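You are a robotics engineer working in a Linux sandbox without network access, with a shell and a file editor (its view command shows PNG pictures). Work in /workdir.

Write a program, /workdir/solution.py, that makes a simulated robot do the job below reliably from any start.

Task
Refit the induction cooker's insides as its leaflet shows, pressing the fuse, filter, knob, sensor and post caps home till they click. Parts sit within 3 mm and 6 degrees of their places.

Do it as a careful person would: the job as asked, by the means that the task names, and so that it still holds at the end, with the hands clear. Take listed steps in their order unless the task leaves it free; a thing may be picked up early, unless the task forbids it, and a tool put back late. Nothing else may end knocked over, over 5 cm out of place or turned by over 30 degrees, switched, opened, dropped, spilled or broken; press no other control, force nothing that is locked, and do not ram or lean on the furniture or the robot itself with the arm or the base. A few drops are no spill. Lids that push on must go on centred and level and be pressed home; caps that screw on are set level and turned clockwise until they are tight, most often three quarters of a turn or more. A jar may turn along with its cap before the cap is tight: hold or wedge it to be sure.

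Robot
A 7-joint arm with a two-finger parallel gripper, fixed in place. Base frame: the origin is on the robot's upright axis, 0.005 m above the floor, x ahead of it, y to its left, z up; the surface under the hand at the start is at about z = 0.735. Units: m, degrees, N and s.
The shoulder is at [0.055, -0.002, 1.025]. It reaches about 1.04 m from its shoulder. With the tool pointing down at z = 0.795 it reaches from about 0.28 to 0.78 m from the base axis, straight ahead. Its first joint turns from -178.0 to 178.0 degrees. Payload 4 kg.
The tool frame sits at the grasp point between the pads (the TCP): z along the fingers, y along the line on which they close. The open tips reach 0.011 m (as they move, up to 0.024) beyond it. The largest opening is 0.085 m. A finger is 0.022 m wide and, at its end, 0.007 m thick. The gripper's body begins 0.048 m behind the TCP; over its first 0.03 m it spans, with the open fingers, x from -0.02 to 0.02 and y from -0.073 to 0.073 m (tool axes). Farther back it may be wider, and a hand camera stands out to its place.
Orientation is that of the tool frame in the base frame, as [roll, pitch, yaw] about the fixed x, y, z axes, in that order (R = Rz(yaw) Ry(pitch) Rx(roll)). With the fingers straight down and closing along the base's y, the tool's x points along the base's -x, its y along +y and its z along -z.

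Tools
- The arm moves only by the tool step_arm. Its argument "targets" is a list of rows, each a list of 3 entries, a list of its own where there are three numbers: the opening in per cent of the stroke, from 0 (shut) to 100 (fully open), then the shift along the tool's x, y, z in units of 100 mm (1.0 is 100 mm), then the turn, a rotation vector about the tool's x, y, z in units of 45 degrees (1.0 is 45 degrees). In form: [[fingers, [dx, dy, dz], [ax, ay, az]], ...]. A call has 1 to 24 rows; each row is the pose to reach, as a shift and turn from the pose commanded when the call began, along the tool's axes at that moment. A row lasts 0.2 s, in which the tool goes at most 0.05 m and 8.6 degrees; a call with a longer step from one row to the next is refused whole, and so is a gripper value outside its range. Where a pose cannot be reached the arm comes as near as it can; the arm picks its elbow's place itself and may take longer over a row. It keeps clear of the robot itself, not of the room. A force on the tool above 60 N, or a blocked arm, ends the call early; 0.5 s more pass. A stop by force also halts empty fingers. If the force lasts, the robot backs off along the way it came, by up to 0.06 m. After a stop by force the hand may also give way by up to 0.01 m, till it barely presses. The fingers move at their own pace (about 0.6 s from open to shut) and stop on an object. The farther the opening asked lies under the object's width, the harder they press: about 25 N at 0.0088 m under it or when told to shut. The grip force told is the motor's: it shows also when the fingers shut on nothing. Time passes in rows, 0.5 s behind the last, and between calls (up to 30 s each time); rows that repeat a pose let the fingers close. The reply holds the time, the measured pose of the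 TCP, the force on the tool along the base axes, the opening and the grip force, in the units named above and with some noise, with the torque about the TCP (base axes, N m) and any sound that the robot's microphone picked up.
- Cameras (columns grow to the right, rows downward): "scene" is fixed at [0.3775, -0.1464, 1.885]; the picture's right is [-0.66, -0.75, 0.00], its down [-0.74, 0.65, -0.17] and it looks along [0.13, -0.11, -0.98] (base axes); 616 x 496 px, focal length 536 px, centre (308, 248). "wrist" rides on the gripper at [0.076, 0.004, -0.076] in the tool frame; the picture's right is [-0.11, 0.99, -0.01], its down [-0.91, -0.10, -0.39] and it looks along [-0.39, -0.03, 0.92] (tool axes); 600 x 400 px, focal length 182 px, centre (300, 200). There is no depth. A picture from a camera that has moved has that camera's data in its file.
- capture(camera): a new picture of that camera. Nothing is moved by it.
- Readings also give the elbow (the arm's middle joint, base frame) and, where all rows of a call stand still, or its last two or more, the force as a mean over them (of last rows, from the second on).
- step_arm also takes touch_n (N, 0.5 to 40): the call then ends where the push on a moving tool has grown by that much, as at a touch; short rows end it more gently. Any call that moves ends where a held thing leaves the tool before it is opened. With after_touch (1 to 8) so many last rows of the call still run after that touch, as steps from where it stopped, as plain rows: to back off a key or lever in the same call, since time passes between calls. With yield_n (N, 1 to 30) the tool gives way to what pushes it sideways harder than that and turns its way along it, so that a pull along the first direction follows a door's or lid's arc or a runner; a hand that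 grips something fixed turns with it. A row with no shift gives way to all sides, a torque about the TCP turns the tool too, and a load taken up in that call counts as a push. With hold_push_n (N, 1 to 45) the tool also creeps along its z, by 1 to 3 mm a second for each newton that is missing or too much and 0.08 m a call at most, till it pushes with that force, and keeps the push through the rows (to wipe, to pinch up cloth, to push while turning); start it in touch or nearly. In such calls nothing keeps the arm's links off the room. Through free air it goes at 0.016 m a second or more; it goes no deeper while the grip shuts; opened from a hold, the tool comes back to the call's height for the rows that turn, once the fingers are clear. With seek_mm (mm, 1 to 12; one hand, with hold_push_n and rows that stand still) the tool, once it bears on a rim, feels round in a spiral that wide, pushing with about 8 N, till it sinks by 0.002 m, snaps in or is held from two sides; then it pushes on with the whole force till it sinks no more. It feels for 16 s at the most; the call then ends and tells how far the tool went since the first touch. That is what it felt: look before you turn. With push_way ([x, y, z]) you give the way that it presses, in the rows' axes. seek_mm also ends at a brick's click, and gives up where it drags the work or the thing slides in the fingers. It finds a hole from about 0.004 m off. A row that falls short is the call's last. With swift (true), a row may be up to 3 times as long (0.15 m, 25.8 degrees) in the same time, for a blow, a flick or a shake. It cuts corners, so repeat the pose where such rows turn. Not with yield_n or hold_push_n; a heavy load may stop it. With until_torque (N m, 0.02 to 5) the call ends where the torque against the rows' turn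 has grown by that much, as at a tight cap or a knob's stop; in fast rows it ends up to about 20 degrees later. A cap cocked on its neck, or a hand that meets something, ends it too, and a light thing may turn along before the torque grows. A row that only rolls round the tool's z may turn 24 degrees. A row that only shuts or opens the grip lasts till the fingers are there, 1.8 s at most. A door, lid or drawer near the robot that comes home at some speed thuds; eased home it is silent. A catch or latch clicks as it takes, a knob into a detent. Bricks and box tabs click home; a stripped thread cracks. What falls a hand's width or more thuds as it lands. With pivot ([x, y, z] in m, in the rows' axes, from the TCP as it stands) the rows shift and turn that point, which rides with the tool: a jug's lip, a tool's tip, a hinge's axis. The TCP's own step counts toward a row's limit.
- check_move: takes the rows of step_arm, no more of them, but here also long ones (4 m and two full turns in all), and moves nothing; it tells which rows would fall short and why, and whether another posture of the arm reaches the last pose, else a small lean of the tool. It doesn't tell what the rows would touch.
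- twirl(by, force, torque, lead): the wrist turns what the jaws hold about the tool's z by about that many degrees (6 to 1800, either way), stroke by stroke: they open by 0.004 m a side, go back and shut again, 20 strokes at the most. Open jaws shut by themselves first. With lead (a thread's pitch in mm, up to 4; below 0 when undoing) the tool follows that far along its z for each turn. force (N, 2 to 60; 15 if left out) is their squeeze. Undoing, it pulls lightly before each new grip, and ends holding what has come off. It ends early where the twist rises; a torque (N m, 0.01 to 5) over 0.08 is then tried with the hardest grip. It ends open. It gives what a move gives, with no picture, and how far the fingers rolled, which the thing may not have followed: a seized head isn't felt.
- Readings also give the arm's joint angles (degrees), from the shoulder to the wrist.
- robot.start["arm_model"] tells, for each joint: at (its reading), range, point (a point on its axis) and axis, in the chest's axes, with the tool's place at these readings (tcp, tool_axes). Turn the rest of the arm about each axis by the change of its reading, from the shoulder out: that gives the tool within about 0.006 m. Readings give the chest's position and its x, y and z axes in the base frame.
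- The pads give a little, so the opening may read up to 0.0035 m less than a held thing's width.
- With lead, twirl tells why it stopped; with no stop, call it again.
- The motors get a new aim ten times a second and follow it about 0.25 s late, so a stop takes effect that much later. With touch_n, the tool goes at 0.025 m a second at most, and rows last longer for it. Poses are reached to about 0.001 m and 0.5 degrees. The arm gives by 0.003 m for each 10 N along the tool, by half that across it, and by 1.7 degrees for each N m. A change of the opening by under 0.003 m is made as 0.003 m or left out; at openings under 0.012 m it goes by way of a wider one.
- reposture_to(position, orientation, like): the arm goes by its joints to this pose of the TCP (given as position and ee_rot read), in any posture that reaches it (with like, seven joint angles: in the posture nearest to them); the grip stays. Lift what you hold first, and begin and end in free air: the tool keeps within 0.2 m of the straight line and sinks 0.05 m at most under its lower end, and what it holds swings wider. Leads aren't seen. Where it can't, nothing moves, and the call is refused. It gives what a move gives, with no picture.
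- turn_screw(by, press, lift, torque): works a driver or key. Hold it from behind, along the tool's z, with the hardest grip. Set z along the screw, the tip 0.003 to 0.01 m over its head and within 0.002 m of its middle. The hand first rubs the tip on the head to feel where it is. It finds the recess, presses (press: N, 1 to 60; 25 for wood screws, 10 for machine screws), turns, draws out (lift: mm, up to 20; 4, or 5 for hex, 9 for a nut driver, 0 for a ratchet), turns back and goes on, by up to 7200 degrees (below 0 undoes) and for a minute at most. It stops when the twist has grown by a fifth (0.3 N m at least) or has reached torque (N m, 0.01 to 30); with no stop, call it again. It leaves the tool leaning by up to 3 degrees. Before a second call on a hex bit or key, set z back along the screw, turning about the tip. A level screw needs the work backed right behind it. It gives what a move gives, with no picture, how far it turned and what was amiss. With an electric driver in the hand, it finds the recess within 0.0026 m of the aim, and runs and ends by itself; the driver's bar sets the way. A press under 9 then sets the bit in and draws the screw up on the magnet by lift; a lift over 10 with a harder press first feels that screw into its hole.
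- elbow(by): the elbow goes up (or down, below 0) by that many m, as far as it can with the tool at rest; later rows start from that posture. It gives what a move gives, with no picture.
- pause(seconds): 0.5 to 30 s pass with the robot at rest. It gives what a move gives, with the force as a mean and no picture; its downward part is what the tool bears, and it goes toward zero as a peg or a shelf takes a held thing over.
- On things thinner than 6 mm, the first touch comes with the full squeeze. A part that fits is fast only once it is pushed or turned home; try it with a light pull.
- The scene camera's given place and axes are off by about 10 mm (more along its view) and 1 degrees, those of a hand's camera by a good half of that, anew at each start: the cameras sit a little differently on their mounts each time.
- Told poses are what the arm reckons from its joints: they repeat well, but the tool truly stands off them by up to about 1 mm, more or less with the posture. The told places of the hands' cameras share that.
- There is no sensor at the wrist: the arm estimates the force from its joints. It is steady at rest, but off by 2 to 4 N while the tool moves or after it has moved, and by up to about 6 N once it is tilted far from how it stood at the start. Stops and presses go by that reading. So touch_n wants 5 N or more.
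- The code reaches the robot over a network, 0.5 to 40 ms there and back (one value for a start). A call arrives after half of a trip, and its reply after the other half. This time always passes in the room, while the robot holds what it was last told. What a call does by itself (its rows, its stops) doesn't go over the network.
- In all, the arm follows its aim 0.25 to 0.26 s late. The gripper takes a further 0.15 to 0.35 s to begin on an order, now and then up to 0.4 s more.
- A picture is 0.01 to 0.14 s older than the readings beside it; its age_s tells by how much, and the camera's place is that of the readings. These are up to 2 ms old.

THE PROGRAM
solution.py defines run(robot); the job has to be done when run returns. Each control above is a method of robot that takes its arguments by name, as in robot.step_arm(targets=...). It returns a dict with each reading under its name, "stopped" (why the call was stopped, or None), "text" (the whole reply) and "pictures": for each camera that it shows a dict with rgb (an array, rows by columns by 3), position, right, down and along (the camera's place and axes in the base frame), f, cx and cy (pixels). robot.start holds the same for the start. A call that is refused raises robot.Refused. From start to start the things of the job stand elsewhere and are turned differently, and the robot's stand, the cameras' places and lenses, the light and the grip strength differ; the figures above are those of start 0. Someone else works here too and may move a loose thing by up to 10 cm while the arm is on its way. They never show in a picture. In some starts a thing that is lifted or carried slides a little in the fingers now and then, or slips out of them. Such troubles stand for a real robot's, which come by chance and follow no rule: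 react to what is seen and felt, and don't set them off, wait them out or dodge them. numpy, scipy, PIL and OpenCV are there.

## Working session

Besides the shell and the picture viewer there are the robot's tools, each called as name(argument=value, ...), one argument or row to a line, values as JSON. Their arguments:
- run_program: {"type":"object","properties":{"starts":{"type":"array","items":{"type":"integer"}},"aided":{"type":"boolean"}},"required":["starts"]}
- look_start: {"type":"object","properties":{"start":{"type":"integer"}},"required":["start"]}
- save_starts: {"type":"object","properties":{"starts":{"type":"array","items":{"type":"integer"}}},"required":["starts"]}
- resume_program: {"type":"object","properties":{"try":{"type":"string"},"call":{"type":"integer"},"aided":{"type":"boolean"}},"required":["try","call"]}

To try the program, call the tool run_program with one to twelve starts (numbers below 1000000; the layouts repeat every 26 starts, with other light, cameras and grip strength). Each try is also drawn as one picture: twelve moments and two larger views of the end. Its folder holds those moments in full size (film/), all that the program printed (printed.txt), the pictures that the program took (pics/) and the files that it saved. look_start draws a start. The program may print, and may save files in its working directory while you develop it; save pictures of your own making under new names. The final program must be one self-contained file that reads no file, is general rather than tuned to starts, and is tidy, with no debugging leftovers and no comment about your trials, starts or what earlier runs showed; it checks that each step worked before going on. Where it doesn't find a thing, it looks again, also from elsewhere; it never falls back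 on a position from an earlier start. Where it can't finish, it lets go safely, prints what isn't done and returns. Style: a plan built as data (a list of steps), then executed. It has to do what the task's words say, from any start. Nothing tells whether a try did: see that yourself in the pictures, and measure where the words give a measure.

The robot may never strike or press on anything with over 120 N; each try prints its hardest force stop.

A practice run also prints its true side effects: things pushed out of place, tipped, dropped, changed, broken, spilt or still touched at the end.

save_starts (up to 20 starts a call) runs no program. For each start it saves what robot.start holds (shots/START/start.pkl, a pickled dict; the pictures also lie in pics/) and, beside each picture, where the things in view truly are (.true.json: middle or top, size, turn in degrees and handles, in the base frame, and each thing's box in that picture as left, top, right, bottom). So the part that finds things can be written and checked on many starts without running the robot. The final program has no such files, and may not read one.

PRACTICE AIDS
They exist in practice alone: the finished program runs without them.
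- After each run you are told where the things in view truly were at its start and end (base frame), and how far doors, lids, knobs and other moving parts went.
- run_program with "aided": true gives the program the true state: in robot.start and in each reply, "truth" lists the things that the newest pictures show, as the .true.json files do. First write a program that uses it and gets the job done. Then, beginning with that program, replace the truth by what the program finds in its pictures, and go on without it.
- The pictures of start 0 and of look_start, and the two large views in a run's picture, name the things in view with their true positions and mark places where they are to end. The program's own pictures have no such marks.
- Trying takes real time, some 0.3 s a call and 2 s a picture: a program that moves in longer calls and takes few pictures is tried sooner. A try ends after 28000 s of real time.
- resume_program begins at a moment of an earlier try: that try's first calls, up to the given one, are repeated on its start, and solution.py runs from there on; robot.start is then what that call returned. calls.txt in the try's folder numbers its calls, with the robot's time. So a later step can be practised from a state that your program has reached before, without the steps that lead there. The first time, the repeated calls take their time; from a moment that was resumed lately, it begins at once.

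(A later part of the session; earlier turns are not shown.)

```bash
cd /workdir && cat src/c_view.py src/d_find.py
```

```text
# ---------------------------------------------------------------- pictures and edge fitting

def tone(rgb):
    """Log brightness (halved), red over green and blue over yellow; shade changes only the first."""
    r, g, b = np.moveaxis(np.log(np.maximum(np.float32(rgb), 0) + 12), -1, 0)
    return np.stack([(r + g + b) / 6, r - g, b - (r + g) / 2], -1)


TONES = tone(list(COLOURS.values()))
VAGUE = np.isin(list(COLOURS), ("metal", "hole"))
SIDE_SHADE = 0.27
EDGE_NOISE = 0.5


class Camera:
    """What is learnt about a camera: the shift and turn that correct its told place, and how it shows colours."""

    def __init__(self):
        self.lens, self.tones = np.zeros(6), TONES.copy()


def sample(image, pixels, how=cv2.INTER_LINEAR):
    return cv2.remap(image, pixels.astype(np.float32), None, how)


class Body:
    """A thing of some kind at a pose."""

    def __init__(self, kind, where, scale=1.0):
        self.kind, self.shape, self.pose, self.scale = kind, kind.shape, where, scale

    @property
    def frame(self):
        return self.pose * [self.scale, self.scale, self.scale, 1]

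    @property
    def middle(self):
        return apply(self.frame, self.shape.middle)

    @property
    def corners(self):
        return apply(self.frame, self.shape.corners)

    @property
    def radius(self):
        return norm(self.shape.high - self.shape.low) * self.scale / 2

    @property
    def foot(self):
        return np.r_[self.middle[:2], self.corners[:, 2].min()]

    @property
    def is_upright(self):
        return self.pose[2, 2] > 0.9

    @property
    def period(self):
        """The turn about the upright after which it looks the same."""
        return self.kind.period if abs(self.pose[2, 2]) > 0.9 else 360

    @property
    def play(self):
        """The spread of its pose while it rests on a level surface."""
        return 10, 10, 0.03, 0.01, 0.01, 0.01 if self.period == ROUND else 10

    def posed(self, where):
        return Body(self.kind, where, self.scale)

    def cast(self, eye, rays):
        back = inv(self.frame)
        depth, solid, normal = self.shape.cast(apply(back, eye), rays @ back[:3, :3].T)
        colours = np.array([list(COLOURS).index(s.colour) for s in self.shape.solids])
        return depth, colours[solid], normal @ self.pose[:3, :3].T

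    def gap(self, other, limit):
        """The room between two bodies (below 0: they overlap), up to limit."""
        apart = cdist(*(apply(b.frame, b.shape.centres) for b in (self, other)))
        if (apart > np.add.outer(self.shape.radii * self.scale, other.shape.radii * other.scale) + limit).all():
            return limit
        return min(a.shape.gap(apply(inv(a.frame) @ b.frame, b.shape.sparse), limit / a.scale) * a.scale
                   for a, b in ((self, other), (other, self)))


def hand(tool, opening):
    return Body(Kind("hand", hand_shape(round(opening, 1)), 360, ()), tool)


class View:
    """A picture, with the hand as it stood if that is in it."""

    def __init__(self, picture, camera, gripper=None):
        self.rgb, self.lens, self.tones, self.hand = np.float32(picture["rgb"]), camera.lens, camera.tones, gripper
        self.told = pose(np.array(picture["position"]) * 1000)
        self.told[:3, :3] = Rotation.from_matrix(np.array([picture[k] for k in ("right", "down", "along")]).T).as_matrix()
        self.optics = np.array([picture["f"], picture["cx"] - 0.5, picture["cy"] - 0.5])

    def camera(self, lens=None):
        lens = self.lens if lens is None else lens
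        f, cx, cy = self.optics
        return np.array([[f, 0, cx, 0], [0, f, cy, 0], [0, 0, 1, 0]]) @ inv(self.told @ pose(lens[:3], lens[3:6]))

    @property
    def eye(self):
        return apply(self.told, self.lens[:3])

    def rays(self, pixels, lens=None):
        return np.c_[pixels, np.ones(len(pixels))] @ inv(self.camera(lens)[:, :3]).T

    def shows(self, pixels, margin=4):
        return ((pixels > margin) & (pixels < np.array(self.rgb.shape[1::-1]) - 1 - margin)).all(-1)

    def trace(self, pixels, bodies):
        """What the pixels would show of the bodies: depth, body's number, colour's number and normal."""
        rays, n = self.rays(pixels), len(pixels)
        depth, owner, colour, normal = np.full(n, 1e5), np.full(n, -1), np.zeros(n, int), np.zeros((n, 3))
        for k, body in enumerate(bodies):
            t, paint, face = body.cast(self.eye, rays)
            first = t < depth
            depth[first], owner[first], colour[first], normal[first] = t[first], k, paint[first], face[first]
        return depth, owner, colour, normal


class Outline:
    """The points on a body's edges that a view should show, with the change of colour expected across them."""

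    def __init__(self, body, view, others=(), pitch=1.5):
        shape, P = body.shape, view.camera() @ body.frame
        sight = apply(inv(body.frame), view.eye) - shape.points
        a, b = (sight * shape.face_a).sum(1) > 0, (sight * shape.face_b).sum(1) > 0
        index = np.flatnonzero((a != b) | (a & shape.creased))
        pixels = project(P, shape.points[index])
        step = project(P, shape.points[index] + shape.tangents[index] * shape.spacing) - pixels
        keep = view.shows(pixels) & (shape.rank[index] * pitch < norm(step, axis=1))
        points, pixels, across = shape.points[index[keep]], pixels[keep], unit(step[keep])[:, ::-1] * [1, -1]
        bodies = [body, *others] + ([view.hand] if view.hand not in (None, body) else [])
        traced = view.trace(np.vstack([pixels + 0.2 * across, pixels - 0.2 * across]), bodies)
        depth, owner, colour, normal = (v.reshape(2, len(points), *v.shape[1:]) for v in traced)
        distance = apply(P, points)[:, 2]
        slack = 2.5 * distance / view.optics[0]
        differs = ((colour[0] != colour[1]) | ((normal[0] * normal[1]).sum(1) < 0.8)
                   | (abs(depth[0] - depth[1]) > 4 * slack))
        keep = differs & ((owner == 0) & (abs(depth - distance) < slack)).any(0) & (depth > distance - slack).all(0)
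        self.view, self.points, self.across = view, points[keep], across[keep]
        self.contrast = np.subtract(*view.tones[colour[:, keep]])
        self.plain = (norm(self.contrast, axis=1) > 0.25) & ~VAGUE[colour[:, keep]].any(0)

    def match(self, P, window):
        """For each point, the likeliest edge within the window (pixels) and how much it is to be trusted."""
        pixels = project(P, self.points)
        if not len(pixels):
            return pixels, np.zeros(0)
        steps = np.arange(-np.ceil(2 * window) - 3, np.ceil(2 * window) + 4) / 2
        line = pixels[:, None] + steps[:, None] * self.across[:, None]
        along = self.across[:, None, ::-1] * [0.5, -0.5]
        profile = sum(sample(self.view.rgb, line + k * along, cv2.INTER_CUBIC) for k in (-1, 1)) / 2
        light = np.maximum(profile, 0) ** 2 / (2 * np.maximum(profile.mean((1, 2), keepdims=True), 20))
        slope = norm(light[:, 2:] - light[:, :-2], axis=2)
        before, here, after = slope[:, :-2], slope[:, 1:-1], slope[:, 2:]
        tones = tone(profile)
        alike = (unit(tones[:, 4:] - tones[:, :-4]) * unit(self.contrast)[:, None]).sum(2)
        agrees = np.where(self.plain[:, None], np.clip(2 * alike - 0.4, 0, 1), min(1, 1.5 / window))
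        strength = here ** 2 / (here ** 2 + (6 + 0.1 * profile[:, 2:-2].mean(2)) ** 2)
        trust = ((here >= before) & (here > after)) * strength * agrees
        best = np.arange(len(pixels)), (trust * np.sqrt(here) * np.exp(-(steps[2:-2] / window) ** 2)).argmax(1)
        bend = np.minimum(before[best] - 2 * here[best] + after[best], -1e-6)
        offset = steps[2:-2][best[1]] + np.clip((before[best] - after[best]) / bend / 4, -0.25, 0.25)
        return pixels + offset[:, None] * self.across, trust[best] ** 2


def fit_edges(outlines, cameras, x, spread, windows):
    """Adjust x, expected within spread of 0, till the outlines lie on edges under the projections cameras(x).

    Returns x, its covariance and, for each outline, how well each of its points is borne out.
    """
    x, spread = np.array(x, float), np.array(spread, float)
    for window in windows:
        start = np.array(cameras(x))
        slopes = np.stack([(np.array(cameras(x + 1e-3 * e)) - start) / 1e-3 for e in np.eye(len(x))], -1)
        rows, misses, trusts = [], [], []
        for outline, P, slope in zip(outlines, start, slopes):
            found, trust = outline.match(P, window)
            points, pixels = np.c_[outline.points, np.ones(len(found))], project(P, outline.points)
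            line = np.c_[outline.across, -(outline.across * pixels).sum(1)] / (points @ P[2])[:, None]
            rows.append((line[:, :, None] * points[:, None]).reshape(-1, 12) @ slope.reshape(12, -1))
            misses.append(((found - pixels) * outline.across).sum(1))
            trusts.append(trust)
        J, miss, trust, step = np.vstack(rows), np.hstack(misses), np.hstack(trusts), 0 * x
        for _ in range(5):
            weight = trust / (1 + ((miss - J @ step) / (0.6 * window)) ** 2) ** 2 / EDGE_NOISE ** 2
            covariance = inv((J.T * weight) @ J + np.diag(spread ** -2))
            step = covariance @ (J.T @ (weight * miss) - x / spread ** 2)
        x += step
    return x, covariance, [np.sqrt(t) * np.exp(-((m - r @ step) / 0.7) ** 2) for r, m, t in zip(rows, misses, trusts)]


def share(support):
    return sum(s.sum() for s in support) / (sum(map(len, support)) + 3)


Fit = namedtuple("Fit", "move support")


def fit(bodies, views, spread, others=(), axes=np.eye(4), stages=((3, 2), (1.5, 1, 1))):
    """The move that brings the bodies, as one, onto their edges; spread is the error expected along and about the axes."""
    centre = shifted(axes, bodies[0].middle - axes[:3, 3])
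    x = np.zeros(6)

    def move(x):
        return centre @ pose(x[:3], x[3:]) @ inv(centre)

    def cameras(x):
        return [P @ body.frame for P in [view.camera() @ move(x) for view in views] for body in bodies]

    for windows in stages:
        now = [body.posed(move(x) @ body.pose) for body in bodies]
        outlines = [Outline(body, view, [b for b in (*now, *others) if b is not body]) for view in views for body in now]
        x, _, support = fit_edges(outlines, cameras, x, spread, windows)
    return Fit(move(x), share(support))


# ---------------------------------------------------------------- finding things

Patch = namedtuple("Patch", "points tones inside")
Find = namedtuple("Find", "score likeness support body")


def grid(*axes):
    return np.stack(np.meshgrid(*axes), -1).reshape(-1, len(axes))


def with_rim(mask, width):
    return cv2.distanceTransform(np.uint8(~mask), cv2.DIST_L2, 3).ravel() <= width


def plumb(body, spots, side=1):
    """The height and colour of a body over these (x, y), seen from above (side 1) or below (-1)."""
    far = np.r_[body.middle[:2], side * 1e5]
    depth, colour, _ = body.cast(far, (np.c_[spots, np.zeros(len(spots))] - far) / 1e5)
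    return side * (1e5 - np.minimum(depth, 2e5)), colour


def breadth(body):
    return np.median(body.shape.high - body.shape.low) * body.scale


def sector(height, step, radii=(330, 980), azimuths=(-108, 40)):
    """Spots on the table around the robot."""
    spots = grid(*[np.arange(-radii[1], radii[1], step)] * 2)
    spots = spots[(np.digitize(norm(spots, axis=1), radii) == 1) & (np.digitize(heading(spots.T), azimuths) == 1)]
    return np.c_[spots + SHOULDER[:2], np.full(len(spots), height)]


def disc(middle, radius, step):
    spots = grid(*[np.arange(-(radius // step), radius // step + 1) * step] * 2, [0])
    return middle + spots[norm(spots, axis=1) <= radius]


def put(body, place):
    """The body with its middle at a place (x, y, z, turn)."""
    return body.posed(at(*place) @ pose(-body.middle) @ body.pose)


def peaks(places, scores, apart, period, count):
    """The best places that differ from each other."""
    places = places[np.argsort(-scores)[:20000]]
    for _ in range(count):
        if len(places):
            yield places[0]
            off = places - places[0]
            places = places[(norm(off[:, :2], axis=1) > apart) | (abs(wrap(off[:, 3], period)) > 30)]


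class Search:
    """Seeks things in what a picture shows beyond the known bodies."""

    def __init__(self, view, known=()):
        self.view, self.known = view, []
        self.seen = tone(cv2.GaussianBlur(view.rgb, (0, 0), 0.6))
        self.background = np.tile(np.float32([*view.tones[0], 1e5]), (*view.rgb.shape[:2], 1))
        self.add(*known, *[view.hand] * bool(view.hand))

    def add(self, *bodies):
        rows, columns = self.view.rgb.shape[:2]
        for body in bodies:
            corners = np.clip(project(self.view.camera(), body.corners), 0, (columns - 1, rows - 1)).astype(int)
            pixels = grid(*[np.arange(low, high, 2) for low, high in zip(corners.min(0), corners.max(0))])
            depth, tones = self.render(pixels + 0.5, [body])
            front = depth < self.background[pixels[:, 1], pixels[:, 0], 3]
            for du, dv in grid((0, 1), (0, 1)):
                self.background[pixels[front, 1] + dv, pixels[front, 0] + du] = np.c_[tones, depth][front]
        self.known += [body for body in bodies if body is not self.view.hand]
        self.unexplained = self.seen - self.background[..., :3]

    def render(self, pixels, bodies):
        depth, owner, colour, normal = self.view.trace(pixels, bodies)
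        return depth, self.view.tones[colour] - np.outer((owner >= 0) * (1 - abs(normal[:, 2])), (SIDE_SHADE, 0, 0))

    def plan_patch(self, body):
        """Points on and around a body, as from straight above."""
        low, high = body.corners.min(0), body.corners.max(0)
        pitch = np.sqrt(breadth(body) * 0.6)
        xs, ys = (np.arange(low[k] - 2.5 * pitch, high[k] + 3 * pitch, pitch) for k in (0, 1))
        (top, colour), (bottom, _) = (plumb(body, grid(xs, ys), side) for side in (1, -1))
        inside = top > bottom
        keep = with_rim(inside.reshape(len(ys), -1), 2)
        heights = NearestNDInterpolator(grid(xs, ys)[inside], (top + bottom)[inside] / 2)(grid(xs, ys))
        return Patch(np.c_[grid(xs, ys), heights][keep] - body.middle, self.view.tones[colour[keep]], inside[keep])

    def seen_patch(self, body):
        """Points on and around a body, as this picture would show it."""
        view = self.view
        corners = np.clip(project(view.camera(), body.corners), -100, 700)
        low, high, distance = corners.min(0), corners.max(0), apply(view.camera(), body.middle)[2]
        pitch = max(1, np.sqrt((high - low).prod()) / 32)
        rim = max(2.5 * pitch, np.sqrt(breadth(body)) * view.optics[0] / max(distance, 50))
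        xs, ys = (np.arange(low[k] - rim, high[k] + rim, pitch) for k in (0, 1))
        depth, tones = self.render(grid(xs, ys), [body])
        inside = depth < 1e4
        keep = with_rim(inside.reshape(len(ys), -1), rim / pitch) | ~inside.any()
        points = view.eye + view.rays(grid(xs, ys)) * np.where(inside, depth, distance)[:, None]
        return Patch(points[keep] - body.middle, tones[keep], inside[keep])

    def likeness(self, patch, places):
        """For each place (x, y, z, turn), how well the patch accounts for the picture there: at best 1."""
        if len(places) > 1000:
            return np.hstack([self.likeness(patch, part) for part in np.array_split(places, len(places) // 500)])
        frames = np.zeros((len(places), 4, 4))
        frames[:, :3, :3] = Rotation.from_rotvec(places[:, 3:] * UP, degrees=True).as_matrix()
        frames[:, :3, 3], frames[:, 3, 3] = places[:, :3], 1
        u, v, depth = np.float32(self.view.camera() @ frames).swapaxes(0, 1) @ np.float32(np.c_[patch.points, patch.inside * 0 + 1].T)
        depth = np.maximum(depth, 10)
        seen = cv2.remap(self.unexplained, u / depth, v / depth, cv2.INTER_LINEAR)
        behind = cv2.remap(self.background, u / depth, v / depth, cv2.INTER_NEAREST)
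        visible = np.float32(depth < behind[..., 3] + 2)
        own, count = visible * patch.inside, visible.sum(1) + 1e-3
        alike, total = 0, 0.002 * count
        for k, allowance in enumerate((0.95, 0.75, 0.75)):
            a, b = seen[..., k] * visible, (np.float32(patch.tones[:, k]) - behind[..., k]) * own
            sum_a, sum_b = a.sum(1), b.sum(1)
            alike += 2 * ((a * b).sum(1) - allowance * sum_a * sum_b / count)
            total += (a * a + b * b).sum(1) - allowance * (sum_a ** 2 + sum_b ** 2) / count
        return alike / total * np.minimum(1, own.sum(1) / (0.5 * patch.inside.sum() + 1e-3))

    def climb(self, patch, place, steps):
        for shrink in (1, 1, 0.5, 0.25, 0.125):
            places = place + grid(*[(-step, 0, step) if step else (0,) for step in steps]) * shrink
            scores = self.likeness(patch, places)
            place = places[scores.argmax()]
        return place

    def judge(self, body, spread):
        """Fit a body that is nearly in place to its edges, and tell how well it matches the picture."""
        move, support = fit([body], [self.view], spread, self.known)
        body = body.posed(move @ body.pose)
        likeness = self.likeness(self.seen_patch(body), np.r_[body.middle, 0][None])[0]
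        return Find(likeness + support, likeness, support, body)

    def by_colour(self, body, area, count):
        """Poses of a body, on any of the spots that area(step) lists, at which the picture has its colours."""
        step, period = min(breadth(body) / 3, 25), body.period
        turn = 0 if period == ROUND else min(np.degrees(step / body.radius), 20)
        patch, steps = self.plan_patch(body), np.array([step, step, 0, turn]) / 2
        spots, turns = area(step) + (0, 0, body.middle[2]), np.arange(0, period, turn or period)
        spots = spots[self.view.shows(project(self.view.camera(), spots), -60)]
        if not len(spots):
            return
        places = np.c_[np.repeat(spots, len(turns), 0), np.tile(turns, len(spots))]
        places = [self.climb(patch, place, steps)
                  for place in peaks(places, self.likeness(patch, places), 2.5 * step, period, 4 * count)]
        best = put(body, places[self.likeness(patch, np.array(places)).argmax()])
        about = [np.r_[apply(at(*best.pose[:3, 3], yaw), body.middle - body.pose[:3, 3]), yaw] for yaw in range(0, period, 3)]
        places = np.array(places + [self.climb(patch, about[self.likeness(patch, np.array(about)).argmax()], steps / 2)])
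        for place in peaks(places, self.likeness(patch, places), 2.5 * step, period, count):
            rough = put(body, place)
            yield put(rough, self.climb(self.seen_patch(rough), np.r_[rough.middle, 0], steps))

    def by_stripes(self, body, area, count):
        """Poses of the heat sink at which the picture has the stripes of its fins."""
        spots, pitch = area(6), FIN_PITCH * body.scale
        low, high = spots.min(0) - 40, spots.max(0) + 40
        xs, ys = (np.arange(low[k], high[k], 2) for k in (0, 1))
        plane = grid(xs, ys, [np.median(spots[:, 2]) + 2 * body.middle[2]]).reshape(len(ys), -1, 3)
        pixels = project(self.view.camera(), plane)
        flat = sample(self.seen[..., 0], pixels)
        bare = (sample(self.background[..., 3], pixels, cv2.INTER_NEAREST) > apply(self.view.camera(), plane)[..., 2])
        flat = np.tanh(12 * (cv2.GaussianBlur(flat, (0, 0), 0.5) - cv2.GaussianBlur(flat, (0, 0), 1.5))) * bare
        column, row = np.round((spots - low)[:, :2] / 2).astype(int).T
        places, scores = [], []
        for turn in range(0, 180, 5):
            way = at(yaw=turn)[:3, 0]
            wave = np.complex64(flat * np.exp(2j * np.pi * np.float32(plane @ way / pitch)))
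            wave = cv2.GaussianBlur(np.dstack([wave.real, wave.imag]), (0, 0), 6)[row, column] @ (1, 1j)
            onto_gap = wrap((np.angle(wave) / (2 * np.pi) + 0.5) * pitch - spots @ way, pitch)
            places.append(np.c_[spots + np.outer(onto_gap, way) + (0, 0, body.middle[2]), np.full(len(spots), turn)])
            scores.append(abs(wave))
        for place in peaks(np.vstack(places), np.hstack(scores), 40, 30, count):
            for shift in np.arange(-1, 1.1, 0.5) * pitch:
                yield body.posed(put(body, place).pose @ at(shift))

    def find(self, body, area, count=5, play=lambda body: body.play):
        """The best matches of a body that rests as it is posed, turned about the upright and shifted over an area."""
        guesses = list(self.by_colour(body, area, count))
        if body.kind is HEAT_SINK and body.is_upright:
            guesses += self.by_stripes(body, area, count)
        return sorted((self.judge(guess, play(guess)) for guess in guesses), key=lambda f: -f.score)

    def find_any_size(self, kind, scales, area):
        finds = []
        for *_, body in self.find(Body(kind, np.eye(4), np.median(scales)), area, 3)[:1]:
            for scale in scales:
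                finds += self.find(Body(kind, np.eye(4), scale), partial(disc, body.foot, 60), 2)
        return sorted(finds, key=lambda f: -f.score)


# ---------------------------------------------------------------- calibration

LENS_SPREAD = np.array([7, 7, 10, 0.6, 0.6, 0.6])


def learn_table(view, height):
    pixels = project(view.camera(), sector(height, 12, (520, 800), (-75, -15)))
    if view.shows(pixels).any():
        view.tones[0] = np.median(tone(sample(view.rgb, pixels[None, view.shows(pixels)])[0]), 0)


def learn_cast(view, bodies):
    """Take the camera's colour cast from the light and the dark faces of known bodies."""
    search = Search(view, bodies)
    known, light = search.background[..., 3] < 1e4, search.background[..., 0] > 2.4
    casts = [np.median(search.unexplained[faces], 0) for faces in (known & light, known & ~light) if faces.any()]
    view.tones[1:] += np.mean(casts or [0], 0) * np.array([0.5, 1, 1])


def fit_lens(view, bodies, spread, stages):
    """Correct the camera's place till the bodies lie on their edges, and tell how well they do."""
    for windows in stages:
        outlines = [Outline(body, view, [b for b in bodies if b is not body], 3) for body in bodies]
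        view.lens[:], _, support = fit_edges(outlines, lambda x: [view.camera(x) @ b.frame for b in bodies],
                                             view.lens, spread, windows)
    return share(support)


def seek_lens(view, bodies, spread, guesses):
    trials = []
    for view.lens[:] in guesses:
        trials.append((fit_lens(view, bodies, spread, ((8, 6, 4, 3), (2, 1.5, 1))), tuple(view.lens)))
    support, view.lens[:] = max(trials)
    return support


def lens_from_fingers(views):
    """Place the hand's camera by the fingers, which stand out dark in the brightest of all its views."""
    view = copy(views[0])
    view.rgb = np.max([v.rgb for v in views], 0)
    return seek_lens(view, [view.hand], (10, 10, 10, 0.02, 0.02, 0.02), grid(*[(-7, 0, 7)] * 2, (-12, 0, 12), *[[0]] * 3))


def lens_from_chassis(views, chassis):
    """Fit the hand's camera and the chassis' pose and size together; gives the chassis and its poorest support."""
    lens = views[0].lens

    def changed(x):
        return Body(CHASSIS, chassis.pose @ pose(x[6:9], x[9:12]), chassis.scale + x[12] / 100)

    def cameras(x):
        return [v.camera(x[:6]) @ b.frame for v in views for b in (changed(x), v.hand)]

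    for windows in ((8, 6, 4), (4, 3, 2), (1.5, 1, 1)):
        outlines = [Outline(b, v, pitch=pitch) for v in views for b, pitch in ((chassis, 1.5), (v.hand, 6))]
        x, _, support = fit_edges(outlines, cameras, np.r_[lens, np.zeros(7)],
                                  np.r_[LENS_SPREAD, 20, 20, 20, 0.05, 0.05, 5, 5], windows)
        lens[:], chassis = x[:6], changed(x)
    return chassis, min(share([s]) for s in support[::2])


def lens_from_known(view, chassis):
    """Place the fixed camera by the chassis, whose true pose is known."""
    finds = Search(view).find_any_size(CHASSIS, chassis.scale * np.arange(0.94, 1.07, 0.03), partial(disc, chassis.foot, 90))
    guesses = [np.r_[apply(inv(view.told) @ chassis.frame @ inv(find.body.frame), view.eye), 0, 0, 0] for find in finds[:4]]
    return seek_lens(view, [chassis], 2 * LENS_SPREAD, [np.zeros(6)] + [g for g in guesses if norm(g) < 120])
```

```bash
cd /workdir && cat src/e_arm.py dev/hooks.py dev/common.py dev/mk.py dev/t5.py dev/build.sh dev/lint.py dev/res.py dev/show.py dev/ov.py; ls runs | tail -30
```

```text
# ---------------------------------------------------------------- the arm

SHOULDER = np.array([60, 0, 1025])
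WRIST = (0, 0, -309.5)
UPPER_ARM, FOREARM = 420.8, 314.3
REACH = 716
STRENGTH = 33
STROKE = 85
GIVE = np.array([0.15, 0.15, 0.3])


def polar(T):
    """A tool pose about the first joint: azimuth, radius, height, roll, and its lean sideways and inward."""
    azimuth = heading(T[:3, 3] - SHOULDER)
    local = at(yaw=-azimuth) @ T
    lean = unit(np.cross(-UP, local[:3, 2])) * angle(-UP, local[:3, 2])
    return np.array([azimuth, norm((T[:3, 3] - SHOULDER)[:2]), T[2, 3], heading((turned(*-lean) @ local)[:, 0]), *lean[:2]])


def from_polar(azimuth, radius, height, roll=0, sideways=0, inward=0):
    return at(*SHOULDER[:2], 0, azimuth) @ at(radius, 0, height) @ turned(sideways, inward) @ at(yaw=roll) @ turned(x=180)


def stretch(T):
    return norm(apply(T, WRIST) - SHOULDER)


def strain(T, weight):
    """The torque (N m) that the shoulder needs to hold the arm and a load at this tool pose."""
    wrist, distance = apply(T, WRIST) - SHOULDER, stretch(T)
    bend = np.arccos(min(1, (UPPER_ARM ** 2 + distance ** 2 - FOREARM ** 2) / (2 * UPPER_ARM * distance)))
    elbow = UPPER_ARM * np.sin(np.arccos(wrist[2] / distance) - bend)
    return (19.4 * (elbow + norm(wrist[:2])) + (10 + weight) * (T[:3, 3] - SHOULDER)[:2] @ unit(wrist[:2])) / 1000


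def raised(T, by):
    return shifted(T, by * UP)


def sweep(first, last, pace):
    """Poses from one polar pose to another, easing in and out, each within a row of the one before."""
    count = 2
    while True:
        poses = [from_polar(*(first + (last - first) * (1 - np.cos(t)) / 2)) for t in np.linspace(0, np.pi, count + 1)]
        steps = [inv(a) @ b for a, b in zip(poses, poses[1:])]
        excess = max(max(norm(s[:3, 3]) / pace, norm(turn_of(s)) / 7.8) for s in steps)
        if excess <= 1:
            return poses[1:]
        count = max(count + 1, int(count * excess))


class Arm:
    """The robot's controls, in terms of tool poses in the base frame."""

    def __init__(self, robot):
        self.robot = robot
        self.clicks = 0
        self.read(robot.start)
        self.asked, self.unloaded = self.opening, self.force

    def read(self, reply):
        self.pose = pose(np.array(reply["position"]) * 1000)
        self.pose[:3, :3] = Rotation.from_euler("xyz", reply["ee_rot"], degrees=True).as_matrix()
        self.opening = float(np.clip(reply["gripper_width"] * 1000, 0, STROKE))
        self.force, self.joints = np.array(reply["wrist_force"]), reply["joint angles"]
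        self.stopped = reply.get("stopped")
        heard = str(reply.get("heard"))
        self.clicks += heard.count("snap") + heard.count("click") - heard.count("pop")

    @property
    def polar(self):
        here = polar(self.pose)
        here[3] = self.joints[6] + wrap(here[3] - self.joints[6])
        return here

    def follow(self, poses, **options):
        """Go through the poses, a row each; False if something stopped the arm."""
        for first in range(0, len(poses), 24):
            steps = [inv(self.pose) @ T for T in poses[first:first + 24]]
            rows = [[100 * self.asked / STROKE, (s[:3, 3] / 100).tolist(), (turn_of(s) / 45).tolist()] for s in steps]
            self.read(self.robot.step_arm(targets=rows, **options))
            if self.stopped or norm((self.pose - poses[first:first + 24][-1])[:3, 3]) > 15:
                return False
        return True

    def line(self, goal, pace, rest=0, **options):
        """Go straight to the goal at so many mm a row, then rest for some rows."""
        step = inv(self.pose) @ goal
        count = int(max(norm(step[:3, 3]) / pace, norm(turn_of(step)) / 6)) + 1
        poses = [self.pose @ pose(step[:3, 3] * t, turn_of(step) * t) for t in np.arange(1, count + 1) / count]
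        return self.follow(poses + [goal] * rest, **options)

    def lower(self, goal):
        """Go down past a pose till the hand or its load touches; gives the height left over that pose."""
        self.pause()
        self.unloaded = self.force
        self.line(raised(goal, -4.5), 1.2, touch_n=8)
        self.pause()
        height = self.pose[2, 3] - goal[2, 3]
        note('lowered', (self.pose - goal)[:3, 3], self.force[2] - self.unloaded[2])
        self.ease()
        return height

    def ease(self):
        """Take most of the push off what the hand bears on."""
        load = self.force - self.unloaded
        if load[2] > 4:
            self.line(shifted(self.pose, 0.8 * GIVE * load), 3)

    def push(self, force, rub=0):
        """Push straight down, giving way to what pushes sideways and rubbing to and fro along the pads by so much."""
        aside = GIVE * (self.force - self.unloaded) * (1.3, 1.3, 0)
        way = at(yaw=heading(self.pose[:, 0]))[:3, 0]
        swings = np.r_[np.zeros(7), np.sin(np.linspace(0, 2 * np.pi, 16 if rub else 0))]
        self.follow([shifted(self.pose, aside + rub * swing * way) for swing in swings],
                    hold_push_n=force, push_way=(-UP @ self.pose[:3, :3]).tolist())

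    def set_opening(self, opening):
        self.asked = float(np.clip(opening, 0, STROKE))
        self.follow([self.pose] * 2)

    def pause(self):
        self.read(self.robot.pause(seconds=0.5))

    def reposture(self, goal):
        """Go to a pose in free air with the elbow up."""
        angles = Rotation.from_matrix(goal[:3, :3]).as_euler("xyz", degrees=True)
        self.read(self.robot.reposture_to(position=(goal[:3, 3] / 1000).tolist(), orientation=angles.tolist(),
                                          like=[polar(goal)[0], 18, 0, 88, 0, 74, 0]))


# ---- development hooks
import pickle, time, traceback
np.set_printoptions(precision=2, suppress=True, linewidth=200)
LOG = open('log.txt', 'w'); SHOTS = []; CALLS = [0]
KINDS = {k.name: k for k in list(globals().values()) if isinstance(k, Kind)}
NAMES = {id(k.shape): k.name for k in KINDS.values()}
def note(*a):
    print('[%d %.0f]' % (CALLS[0], time.process_time()), *[('%.3f' % x if isinstance(x, float) else x) for x in a], file=LOG, flush=True)
class Spy:
    def __init__(s, r): s.r = r; s.start = r.start; s.Refused = r.Refused; s.bench = None
    def __getattr__(s, n):
        f = getattr(s.r, n)
        def g(**k):
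            CALLS[0] += 1
            r = f(**k)
            if n == 'capture':
                F = FIT[0]; b = F.bench; cam = getattr(F, k['camera']); dump = lambda l: [(x.kind.name, x.pose.copy(), x.scale) for x in l]
                p = dict(r['pictures'][k['camera']]); del p['rgb']
                SHOTS.append(dict(call=CALLS[0], camera=k['camera'], picture=p, truth=r.get('truth'), lens=cam.lens.copy(), tones=cam.tones.copy(), tool=F.arm.pose.copy(), opening=F.arm.opening,
                                  cooker=dump(b.cooker), loose=dump(b.loose), fixtures=dump(b.fixtures), held=dump([F.held] if F.held else []), table=b.table))
            else:
                extra = {x: r[x] for x in r if x not in s.start and x not in ('text', 'stopped', 'pictures', 'truth', 'mean force', 'stops so far') and 'stopped in' not in x and 'joints allow' not in x}
                if extra or r.get('stopped'): note('   >>', n, {x: k[x] for x in k if x not in ('targets', 'push_way')}, str(r.get('stopped')).split('the force on the tool changed')[0][:200], extra)
            return r
        return g

TRUE = {'cooker chassis': CHASSIS, 'power board': POWER_BOARD, 'heat sink': HEAT_SINK, 'cooling fan': FAN, 'display board': DISPLAY, 'induction coil': COIL, 'blue sleeve': SLEEVE, 'ceramic fuse': FUSE, 'mains filter': FILTER, 'red dial knob': KNOB, 'heat sensor': SENSOR, 'green post cap': CAP}
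def true_offset(part, R):
    c = [o for o in SHOTS[-1]['truth'] or [] if TRUE.get(o['name']) is part.kind]
    o = min(c, key=lambda o: norm(np.array(o['centre']) * 1000 - part.middle), default=None)
    return o and ((np.array(o['centre']) * 1000 - part.middle) @ R, o.get('tilt')) or ''
FIT = []
_init, _run = Fitter.__init__, run
def _new(self, robot): FIT.append(self); _init(self, robot)
Fitter.__init__ = _new
def run(robot):
    try: _run(Spy(robot))
    except Exception:
        note(traceback.format_exc()); print(traceback.format_exc()[-300:])
    pickle.dump(SHOTS, open('shots.pkl', 'wb'))
import pickle,sys,os,glob,json,time
for f in sorted(glob.glob('/workdir/src/*.py')): exec(compile(open(f).read(),f,'exec'))
np.set_printoptions(precision=2,suppress=True,linewidth=200)
def draw(view,body,outl,N=450,half=None,c=None,sup=None,gamma=.7):
    P=view.camera();c=body.middle if c is None else c;half=half or norm(body.shape.high-body.shape.low)*.56+6
    z=c-view.eye;D=norm(z);z/=D;x=unit(np.cross(z,view.told[:3,1]));y=np.cross(z,x);f=N/2*D/half
    H=P[:,:3]@np.array([x,y,z]).T@inv(np.array([[f,0,N/2],[0,f,N/2],[0,0,1]]))
    im=cv2.warpPerspective((255*(view.rgb[:,:,::-1]/255)**gamma).astype(np.uint8),H,(N,N),flags=cv2.INTER_CUBIC|cv2.WARP_INVERSE_MAP)
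    for k,u in enumerate(project(inv(H)@P@body.frame,outl.points)):
        if 0<=u.min() and u.max()<N-1: im[int(u[1]+.5),int(u[0]+.5)]=(0,255,255) if sup is None or sup[k]>.4 else (255,0,255)
    return im
def sheet(ims,c,out='/workdir/v/a.png'):
    ims=list(ims)
    while len(ims)%c: ims.append(ims[0]*0)
    cv2.imwrite(out,np.vstack([np.hstack(ims[i:i+c]) for i in range(0,len(ims),c)]))
def tool_of(r):
    T=pose(np.array(r['position'])*1000);T[:3,:3]=Rotation.from_euler('xyz',r['ee_rot'],degrees=True).as_matrix();return T
KINDS={k.name:k for k in list(globals().values()) if isinstance(k,Kind)}
def load_shots(d):
    S=pickle.load(open(d+'/shots.pkl','rb'));F=sorted(glob.glob(d+'/pics/*.png'),key=lambda f:int(os.path.basename(f).split('_')[0]))[2:]
    for s,f in zip(S,F): s['file']=f
    return S
def shot_view(s):
    p=dict(s['picture'],rgb=cv2.imread(s['file'])[:,:,::-1]);v=View(p,cam(s['lens'],s.get('tones')))
    if s['camera']=='wrist': v.hand=hand(s['tool'],s['opening'])
    return v
def shot_bodies(s,*keys): return [Body(KINDS[n],(s['tool'] if k=='held' else np.eye(4))@T,sc) for k in keys for n,T,sc in s[k]]
TRUE = {'cooker chassis': CHASSIS, 'power board': POWER_BOARD, 'heat sink': HEAT_SINK, 'cooling fan': FAN, 'display board': DISPLAY, 'induction coil': COIL, 'blue sleeve': SLEEVE, 'ceramic fuse': FUSE, 'mains filter': FILTER, 'red dial knob': KNOB, 'heat sensor': SENSOR, 'green post cap': CAP}
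NAMES={id(k.shape):k.name for k in KINDS.values()}
def true_bodies(T):
    c=[o for o in T if 'chassis' in o['name']][0];S=(c['size'][0]+c['size'][1])/.52;Z=c['foot_top_z'][0]*1000
    B=[Body(TRUE[o['name']],at(o['centre'][0]*1000,o['centre'][1]*1000,Z+13.2*S*('fuse' in o['name']),o['yaw'])@at(y=12*S*('coil' in o['name'])),S) for o in T if o['name'] in TRUE]
    return B+[Body(CRADLE,x.pose@at(z=-13.2*S),S) for x in B if x.shape is FUSE.shape],S,Z
def start_shot(k):
    from scipy.optimize import least_squares
    st=pickle.load(open(f'/workdir/shots/{k}/start.pkl','rb'));T=json.load(open(f'/workdir/shots/{k}/pics/000_scene.true.json'))['things']
    v=View(st['pictures']['scene'],Camera());t=[o for o in T if max(o['size'])<.1 and 'box' in o]
    lens=least_squares(lambda x:np.r_[(project(v.camera(x),np.array([o['centre'] for o in t])*1000)-[(np.add(o['box'][:2],o['box'][2:])-1)/2 for o in t]).ravel(),x/[10,10,15,1,1,1]*.5],np.zeros(6),loss='soft_l1').x
    return st,T,lens
def cam(lens,tones=None):
    c=Camera();c.lens[:]=lens
    if tones is not None: c.tones[:]=tones
    return c
def note(*a): pass
def parked(k):
    d=sorted(glob.glob(f'/workdir/runs/01[0-3]_start{k}'))[-1];S=load_shots(d);s=S[0]
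    return dict(s['picture'],rgb=cv2.imread(s['file'])[:,:,::-1]),s['truth']
exec(open('/workdir/dev/common.py').read())
# mk.py run call body.py : a solution that restores the fitter's state of that shot and runs test(F, b, arm)
s=[s for s in load_shots(sys.argv[1]) if s['call']<=int(sys.argv[2])];sc=[x for x in s if x['camera']=='scene'][-1];w=[x for x in s if x['camera']=='wrist'][-1];a=load_shots(sys.argv[1]);sc=[x for x in a if x['camera']=='scene'][-1]
first=next(x for x in a if x['loose'])
blob=pickle.dumps((s[-1],sc,w,first))
open('solution.py','w').write(''.join(open(f).read() for f in sorted(glob.glob('src/*.py'))+['dev/hooks.py',sys.argv[3]])+'''
def _run(robot):
    s, sc, w, first = pickle.loads(%r); F = Fitter(robot); b = F.bench
    for c, x in ((F.scene, sc), (F.wrist, w)): c.lens[:], c.tones[:] = x['lens'], x['tones']
    b.cooker, b.loose, b.fixtures, held = ([Body(KINDS[n], T, k) for n, T, k in s[key]] for key in ('cooker', 'loose', 'fixtures', 'held'))
    b.table, b.scale = s['table'], b.cooker[0].scale
    for n, T, k in first['loose'] + first['cooker'] + first['fixtures']: b.mark_ground(Body(KINDS[n], T, k))
    if held: F.held = held[0]; F.hold = Hold(inv(F.held.pose), F.arm.opening, 0); F.arm.asked = 0
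    F.step = PLAN[min(len(b.cooker) - 1, 14)]
    test(F, b, F.arm)
'''%blob)
exec(open('/workdir/dev/common.py').read())
LAST=[0]
def note(*a): LAST[0]=a
for k in map(int,sys.argv[1:]):
    st,T,lens=start_shot(k);v=View(st['pictures']['scene'],cam(lens));B,S,Z=true_bodies(T);learn_table(v,Z);t=time.time()
    b=Bench();b.table,b.scale=Z,S;b.cooker=B[:1];b.loose=[x for x in B[1:] if x.kind is not CRADLE];b.fixtures=[x for x in B if x.kind is CRADLE];b.find_leaflet(Search(v,B[:1]))
    b.ground=[x.foot[:2] for x in b.loose];line='%d:'%k
    for step in PLAN:
        p=next((x for x in b.loose if x.kind is step.kind),None)
        if p is not None:
            h=b.choose(p,[b.seat(step)@T for T in symmetries(step.kind)]);c=LAST[0][1]
            if h is None:
                LL=b.layings(step,p,v);line+=str([len(x) for x in LL]);L=LL[0] if b.choose(p,LL[0]) else LL[1];h=b.choose(p,L);line+=' %s NONE(stage %.0f)'%(step.kind.name,LAST[0][1])
                if h:
                    p.pose=b.best_pose(h,p,L)[1];line+=' r%.0f gap %.0f'%(norm((p.foot-SHOULDER)[:2]),min(p.gap(o,50) for o in b.others(p)));b.choose(p,[b.seat(step)@T for T in symmetries(step.kind)]);line+=' then %.0f'%LAST[0][1]
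            elif c>70: line+=' %s %.0f/%.0f'%(step.kind.name,c,h.cost)+(' strain %.1f'%strain(p.pose@h.tool,p.kind.weight*S**3))*(p.kind.weight>1)
            b.loose.remove(p)
        b.cooker.append(Body(step.kind,b.seat(step),S))
    print(line,'%.0fs'%(time.time()-t),flush=True)
cd /workdir; cat src/*.py dev/hooks.py > solution.py; python3 dev/lint.py solution.py
import ast,builtins,sys,symtable,re
src=open(sys.argv[1]).read();top=symtable.symtable(src,'s','exec');G={s.get_name() for s in top.get_symbols() if s.is_assigned() or s.is_imported() or s.is_namespace()};used=set()
def walk(t):
    for s in t.get_symbols():
        if s.is_referenced() and (s.is_global() or t is top):
            used.add(s.get_name())
            if s.get_name() not in G and not hasattr(builtins,s.get_name()): print('undefined',s.get_name(),t.get_name())
    for c in t.get_children(): walk(c)
walk(top);print('unused',sorted(G-used))
T=ast.parse(src);defs={n.name for n in ast.walk(T) if isinstance(n,ast.FunctionDef)}|{n.attr for n in ast.walk(T) if isinstance(n,ast.Attribute) and isinstance(n.ctx,ast.Store)}
loads={n.attr for n in ast.walk(T) if isinstance(n,ast.Attribute) and isinstance(n.ctx,ast.Load)}|{n.id for n in ast.walk(T) if isinstance(n,ast.Name)}
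print('no such attr',{n.attr for n in ast.walk(T) if isinstance(n,ast.Attribute) and ast.unparse(n.value) in('self','bench','arm','self.bench','self.arm','view','search','part','body') and n.attr not in defs},'unused attr',defs-loads)
exec(open('/workdir/dev/common.py').read())
import re
R={}
for d in sys.argv[1:]:
    L=open(d+'/log.txt').read();yaw=float(re.findall(r'calibration \[.*?\] \[.*?\] \[\s*\S+\s+\S+\s+(\S+?)\s*\]',L)[-1])
    for i,blk in enumerate(L.split('=====')[1:]):
        m=re.findall(r'seated \[(.*?)\].* (\S+)\n',blk);l=re.findall(r'lowered \[(.*?)\]',blk)
        if m: R.setdefault((i,blk.split('\n')[0]),[]).append(np.r_[np.array(m[-1][0].split(),float)@at(yaw=yaw)[:3,:3],float(m[-1][1]),float(l[0].split()[2])])
for k,v in sorted(R.items()): v=np.array(v);print('%-16s'%k[1],len(v),'median',np.median(v,0),'sd',v.std(0),'minsup %.2f'%v[:,3].min())
exec(open('/workdir/dev/common.py').read())
# show.py run first last [cols] [scale]
S=[s for s in load_shots(sys.argv[1]) if int(sys.argv[2])<=s['call']<=int(sys.argv[3])];ims=[];sc=float(sys.argv[5]) if len(sys.argv)>5 else 1
for s in S:
    im=cv2.imread(s['file']);im=cv2.resize(im[::-1,::-1] if s['camera']=='wrist' else im,(int(600*sc),int(400*sc)),interpolation=cv2.INTER_AREA if sc<=1 else cv2.INTER_CUBIC);cv2.putText(im,str(s['call']),(5,15),0,.5,(0,255,255));ims.append(im)
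sheet(ims,int(sys.argv[4]) if len(sys.argv)>4 else 3)
exec(open('/workdir/dev/common.py').read())
# ov.py run half target call...   (target: held or kind name; overlays all bodies)
S={s['call']:s for s in load_shots(sys.argv[1])};ims=[]
for c in map(int,sys.argv[4:]):
    s=S[min(S,key=lambda k:abs(k-c))];v=shot_view(s);B=shot_bodies(s,'held','loose','cooker','fixtures')
    t=B[0] if sys.argv[3]=='held' else min((b for b in B if b.kind.name==sys.argv[3]),key=lambda b:norm(b.middle-s['tool'][:3,3]))
    im0=draw(v,t,Outline(t,v,B,1e5),half=float(sys.argv[2]));im=im0.copy()
    for b in B+[v.hand]*bool(v.hand):
        d=draw(v,b,Outline(b,v,[x for x in B if x is not b]),half=float(sys.argv[2]),c=t.middle);m=(d!=im0).any(2);im[m]=(255,0,255) if b is t else (0,255,255)
    ims+=[im0,im];print([(o['name'],o['centre'],o['yaw'],o['tilt']) for o in s['truth'] or [] if TRUE.get(o['name']) is t.kind],t.middle)
sheet(ims,4)
005_start18
006_start20
006_start21
006_start7
007_start7
008_start7
009_start7
010_start0
010_start1
010_start12
010_start13
010_start2
010_start3
010_start4
010_start6
011_start1
011_start2
012_start2
013_start11
013_start12
013_start2
013_start23
014_start2
015_start2
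016_start10
016_start13
016_start2
016_start24
016_start5
016_start8
```

```bash
cd /workdir && grep -n "survey\|leaflet\|calibration\|scene lens" runs/016_start13/log.txt | head -40; grep -n "TROUBLE" runs/016_start13/log.txt | head; awk '/===== sleeve/{c++} c>=1' runs/016_start13/log.txt | grep -v "held\|cooker \[" | head -70
```

```text
2:[3 7] leaflet [0.51 0.43] [ 629.27 -548.94  870.54] 1.000
3:[22 11] calibration [ 0.58  5.78 17.69 -0.65 -0.76  0.41] [ 442.21 -417.05  744.94] [ -0.27  -0.   -43.13] 0.846 0.124
4:[22 16] calibration [ 0.85  5.83 17.61 -0.62 -0.87  0.5 ] [ 474.62 -440.62  746.74] [  -0.02    0.18 -133.23] 0.949 0.487
5:[25 17] scene lens [  0.97 -14.8    2.98   0.91  -0.68  -0.54]
6:[25 20] leaflet [0.61 0.48] [ 652.17 -594.26  882.44] 1.040
7:[25 20] survey coil [0.86 0.45] [ 234.85 -794.74  755.09] [-0. -0.  1.]
8:[25 21] survey power board [0.86 0.62] [ 656.79 -295.93  759.69] [0. 0. 1.]
9:[25 25] survey display board [0.82 0.76] [ 400.45 -174.72  755.75] [0. 0. 1.]
10:[25 26] survey fan [0.8 0.8] [ 511.6  -145.99  755.19] [-0.  0.  1.]
11:[25 26] survey filter [0.85 0.76] [ 259.67 -362.91  758.03] [ 0. -0.  1.]
12:[25 27] survey fuse [0.88 0.61] [ 121.54 -546.16  755.29] [ 0. -0.  1.]
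13:[25 29] survey heat sink [0.5  0.72] [ 561.65 -238.6   758.55] [0. 0. 1.]
14:[25 29] survey knob [0.9 0.8] [546.35   8.91 753.76] [-0.  0.  1.]
15:[25 29] survey sleeve [0.76 0.81] [ 358.93 -291.89  759.93] [ 0. -0.  1.]
16:[25 29] survey sleeve [0.76 0.81] [ 358.93 -291.88  759.93] [ 0. -0.  1.]
17:[25 29] survey sleeve [0.81 0.73] [ 333.58 -585.81  759.93] [ 0. -0.  1.]
18:[25 29] survey post cap [0.87 0.79] [ 627.65 -174.18  753.76] [-0. -0.  1.]
19:[25 29] survey post cap [0.85 0.8 ] [  92.92 -619.33  753.76] [ 0. -0.  1.]
20:[25 29] survey post cap [0.85 0.77] [ 215.17 -617.17  753.76] [-0. -0.  1.]
21:[25 29] survey heat sensor [0.54 0.73] [ 180.6  -447.01  755.28] [-0.  0.  1.]
221:[380 182] survey sleeve [0.78 0.72] [ 180.23 -545.51  759.93] [-0. -0.  1.]
236:[457 204] survey sleeve [0.41 0.48] [ 422.41 -312.95  774.8 ] [-0.03 -0.11  0.99]
240:[503 227] survey sleeve [0.38 0.52] [ 478.41 -517.84  769.34] [-1.    0.01  0.06]
244:[549 250] survey sleeve [0.31 0.48] [ 470.17 -554.22  774.27] [-0.13  0.02  0.99]
248:[595 275] survey sleeve [0.45 0.36] [ 420.61 -345.48  777.04] [0.   0.01 1.  ]
252:[641 307] survey sleeve [0.63 0.27] [884.47 -25.63 754.28] [-1.  0. -0.]
256:[687 341] survey sleeve [0.61 0.24] [906.46 -12.3  754.28] [-1. -0. -0.]
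260:[733 371] survey sleeve [0.47 0.29] [ 436.42 -516.39  797.36] [-1.   -0.07 -0.03]
264:[779 405] survey sleeve [0.44 0.34] [ 517.09 -506.48  798.86] [0.07 0.04 1.  ]
268:[826 442] survey sleeve [0.43 0.37] [806.51 -47.63 754.28] [-1.  0.  0.]
272:[872 473] survey sleeve [0.56 0.24] [ 378.03 -383.92  769.22] [-1.    0.   -0.01]
282:[924 518] survey sleeve [0.52 0.32] [ 556.45 -426.45  774.92] [ 0.04 -0.03  1.  ]
165:[327 61] TROUBLE the hand cannot get at the sleeve
172:[333 80] TROUBLE the hand cannot get at the sleeve
179:[339 98] TROUBLE the hand cannot get at the sleeve
186:[345 115] TROUBLE the hand cannot get at the sleeve
193:[351 131] TROUBLE the hand cannot get at the sleeve
200:[357 148] TROUBLE the hand cannot get at the sleeve
207:[363 163] TROUBLE the hand cannot get at the sleeve
214:[369 179] TROUBLE the hand cannot get at the sleeve
217:[373 180] TROUBLE the sleeve is not where it was seen
220:[377 180] TROUBLE the sleeve is not where it was seen
[285 42] ===== sleeve
[290 42] inspect [0.78 0.58] [ 0.65 -1.02  0.  ] [-0. -0.  1.]
[290 43] hold 15.011 (np.float64(15.182312337248991), 0) [-64.95 647.75 782.29   4.95  -0.    -0.  ]
[293 43] track [ 334.09 -587.11  759.93] 0.588
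[296 43] track [ 334.28 -587.31  759.92] 0.375
[299 43] track [ 334.53 -587.7   759.92] 0.437
[300 43] width 14.300 15.182
[315 43] lowered [ 0.11 -0.38 -2.13] 4.100
[320 44] seated [-0.14 -0.1   0.05] 1.126 0.500 0.449
[320 44] ===== sleeve
[325 44] inspect [0.33 0.57] [-0.12  0.92  0.  ] [-0. -0.  1.]
[325 48] hold inf None None
[327 49] hold 20.035 (np.float64(15.182312337248991), 0) [-53.96 646.91 799.33  -4.23   0.1   -0.08]
[327 53] hold inf None None
[327 57] hold inf None None
[327 61] hold inf None None
[327 61] TROUBLE the hand cannot get at the sleeve
[331 61] inspect [0.39 0.57] [ 0.01 -0.15 -0.  ] [ 0. -0.  1.]
[331 66] hold inf None None
[333 67] hold 20.035 (np.float64(15.182312337248991), 0) [-53.96 646.91 799.33  -4.23   0.1   -0.08]
[333 71] hold inf None None
[333 76] hold inf None None
[333 80] hold inf None None
[333 80] TROUBLE the hand cannot get at the sleeve
[337 80] inspect [0.44 0.58] [-0.21 -0.13  0.  ] [-0. -0.  1.]
[337 84] hold inf None None
[339 86] hold 20.035 (np.float64(15.182312337248991), 0) [-53.96 646.91 799.33  -4.23   0.1   -0.08]
[339 90] hold inf None None
[339 94] hold inf None None
[339 98] hold inf None None
[339 98] TROUBLE the hand cannot get at the sleeve
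[343 98] inspect [0.36 0.52] [ 0.48 -0.03 -0.  ] [ 0. -0.  1.]
[343 102] hold inf None None
[345 103] hold 20.035 (np.float64(15.182312337248991), 0) [-53.96 646.91 799.33  -4.23   0.1   -0.08]
[345 107] hold inf None None
[345 111] hold inf None None
[345 115] hold inf None None
[345 115] TROUBLE the hand cannot get at the sleeve
[349 115] inspect [0.43 0.63] [-0.41  0.12  0.  ] [-0. -0.  1.]
[349 119] hold inf None None
[351 120] hold 20.035 (np.float64(15.182312337248991), 0) [-53.96 646.91 799.33  -4.23   0.1   -0.08]
[351 124] hold inf None None
[351 128] hold inf None None
[351 131] hold inf None None
[351 131] TROUBLE the hand cannot get at the sleeve
[355 132] inspect [0.45 0.58] [-0.11 -0.19 -0.  ] [ 0. -0.  1.]
[355 135] hold inf None None
[357 137] hold 20.035 (np.float64(15.182312337248991), 0) [-53.96 646.91 799.33  -4.23   0.1   -0.08]
[357 140] hold inf None None
[357 144] hold inf None None
[357 148] hold inf None None
[357 148] TROUBLE the hand cannot get at the sleeve
[361 148] inspect [0.41 0.55] [ 0.19  0.21 -0.  ] [ 0. -0.  1.]
[361 151] hold inf None None
[363 153] hold 20.035 (np.float64(15.182312337248991), 0) [-53.96 646.91 799.33  -4.23   0.1   -0.08]
[363 156] hold inf None None
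[363 160] hold inf None None
[363 163] hold inf None None
[363 163] TROUBLE the hand cannot get at the sleeve
[367 163] inspect [0.45 0.62] [-0.15  0.21 -0.  ] [ 0. -0.  1.]
[367 167] hold inf None None
[369 168] hold 20.035 (np.float64(15.182312337248991), 0) [-53.96 646.91 799.33  -4.23   0.1   -0.08]
[369 172] hold inf None None
[369 176] hold inf None None
[369 179] hold inf None None
[369 179] TROUBLE the hand cannot get at the sleeve
[373 179] inspect [0.18 0.56] [-0.03 -0.74  0.  ] [ 0. -0.  1.]
[373 180] inspect [0.18 0.57] [-0.03 -0.74  0.  ] [ 0. -0.  1.]
[373 180] TROUBLE the sleeve is not where it was seen
[377 180] inspect [-0.02  0.04] [26.02  5.4   0.  ] [-0. -0.  1.]
```

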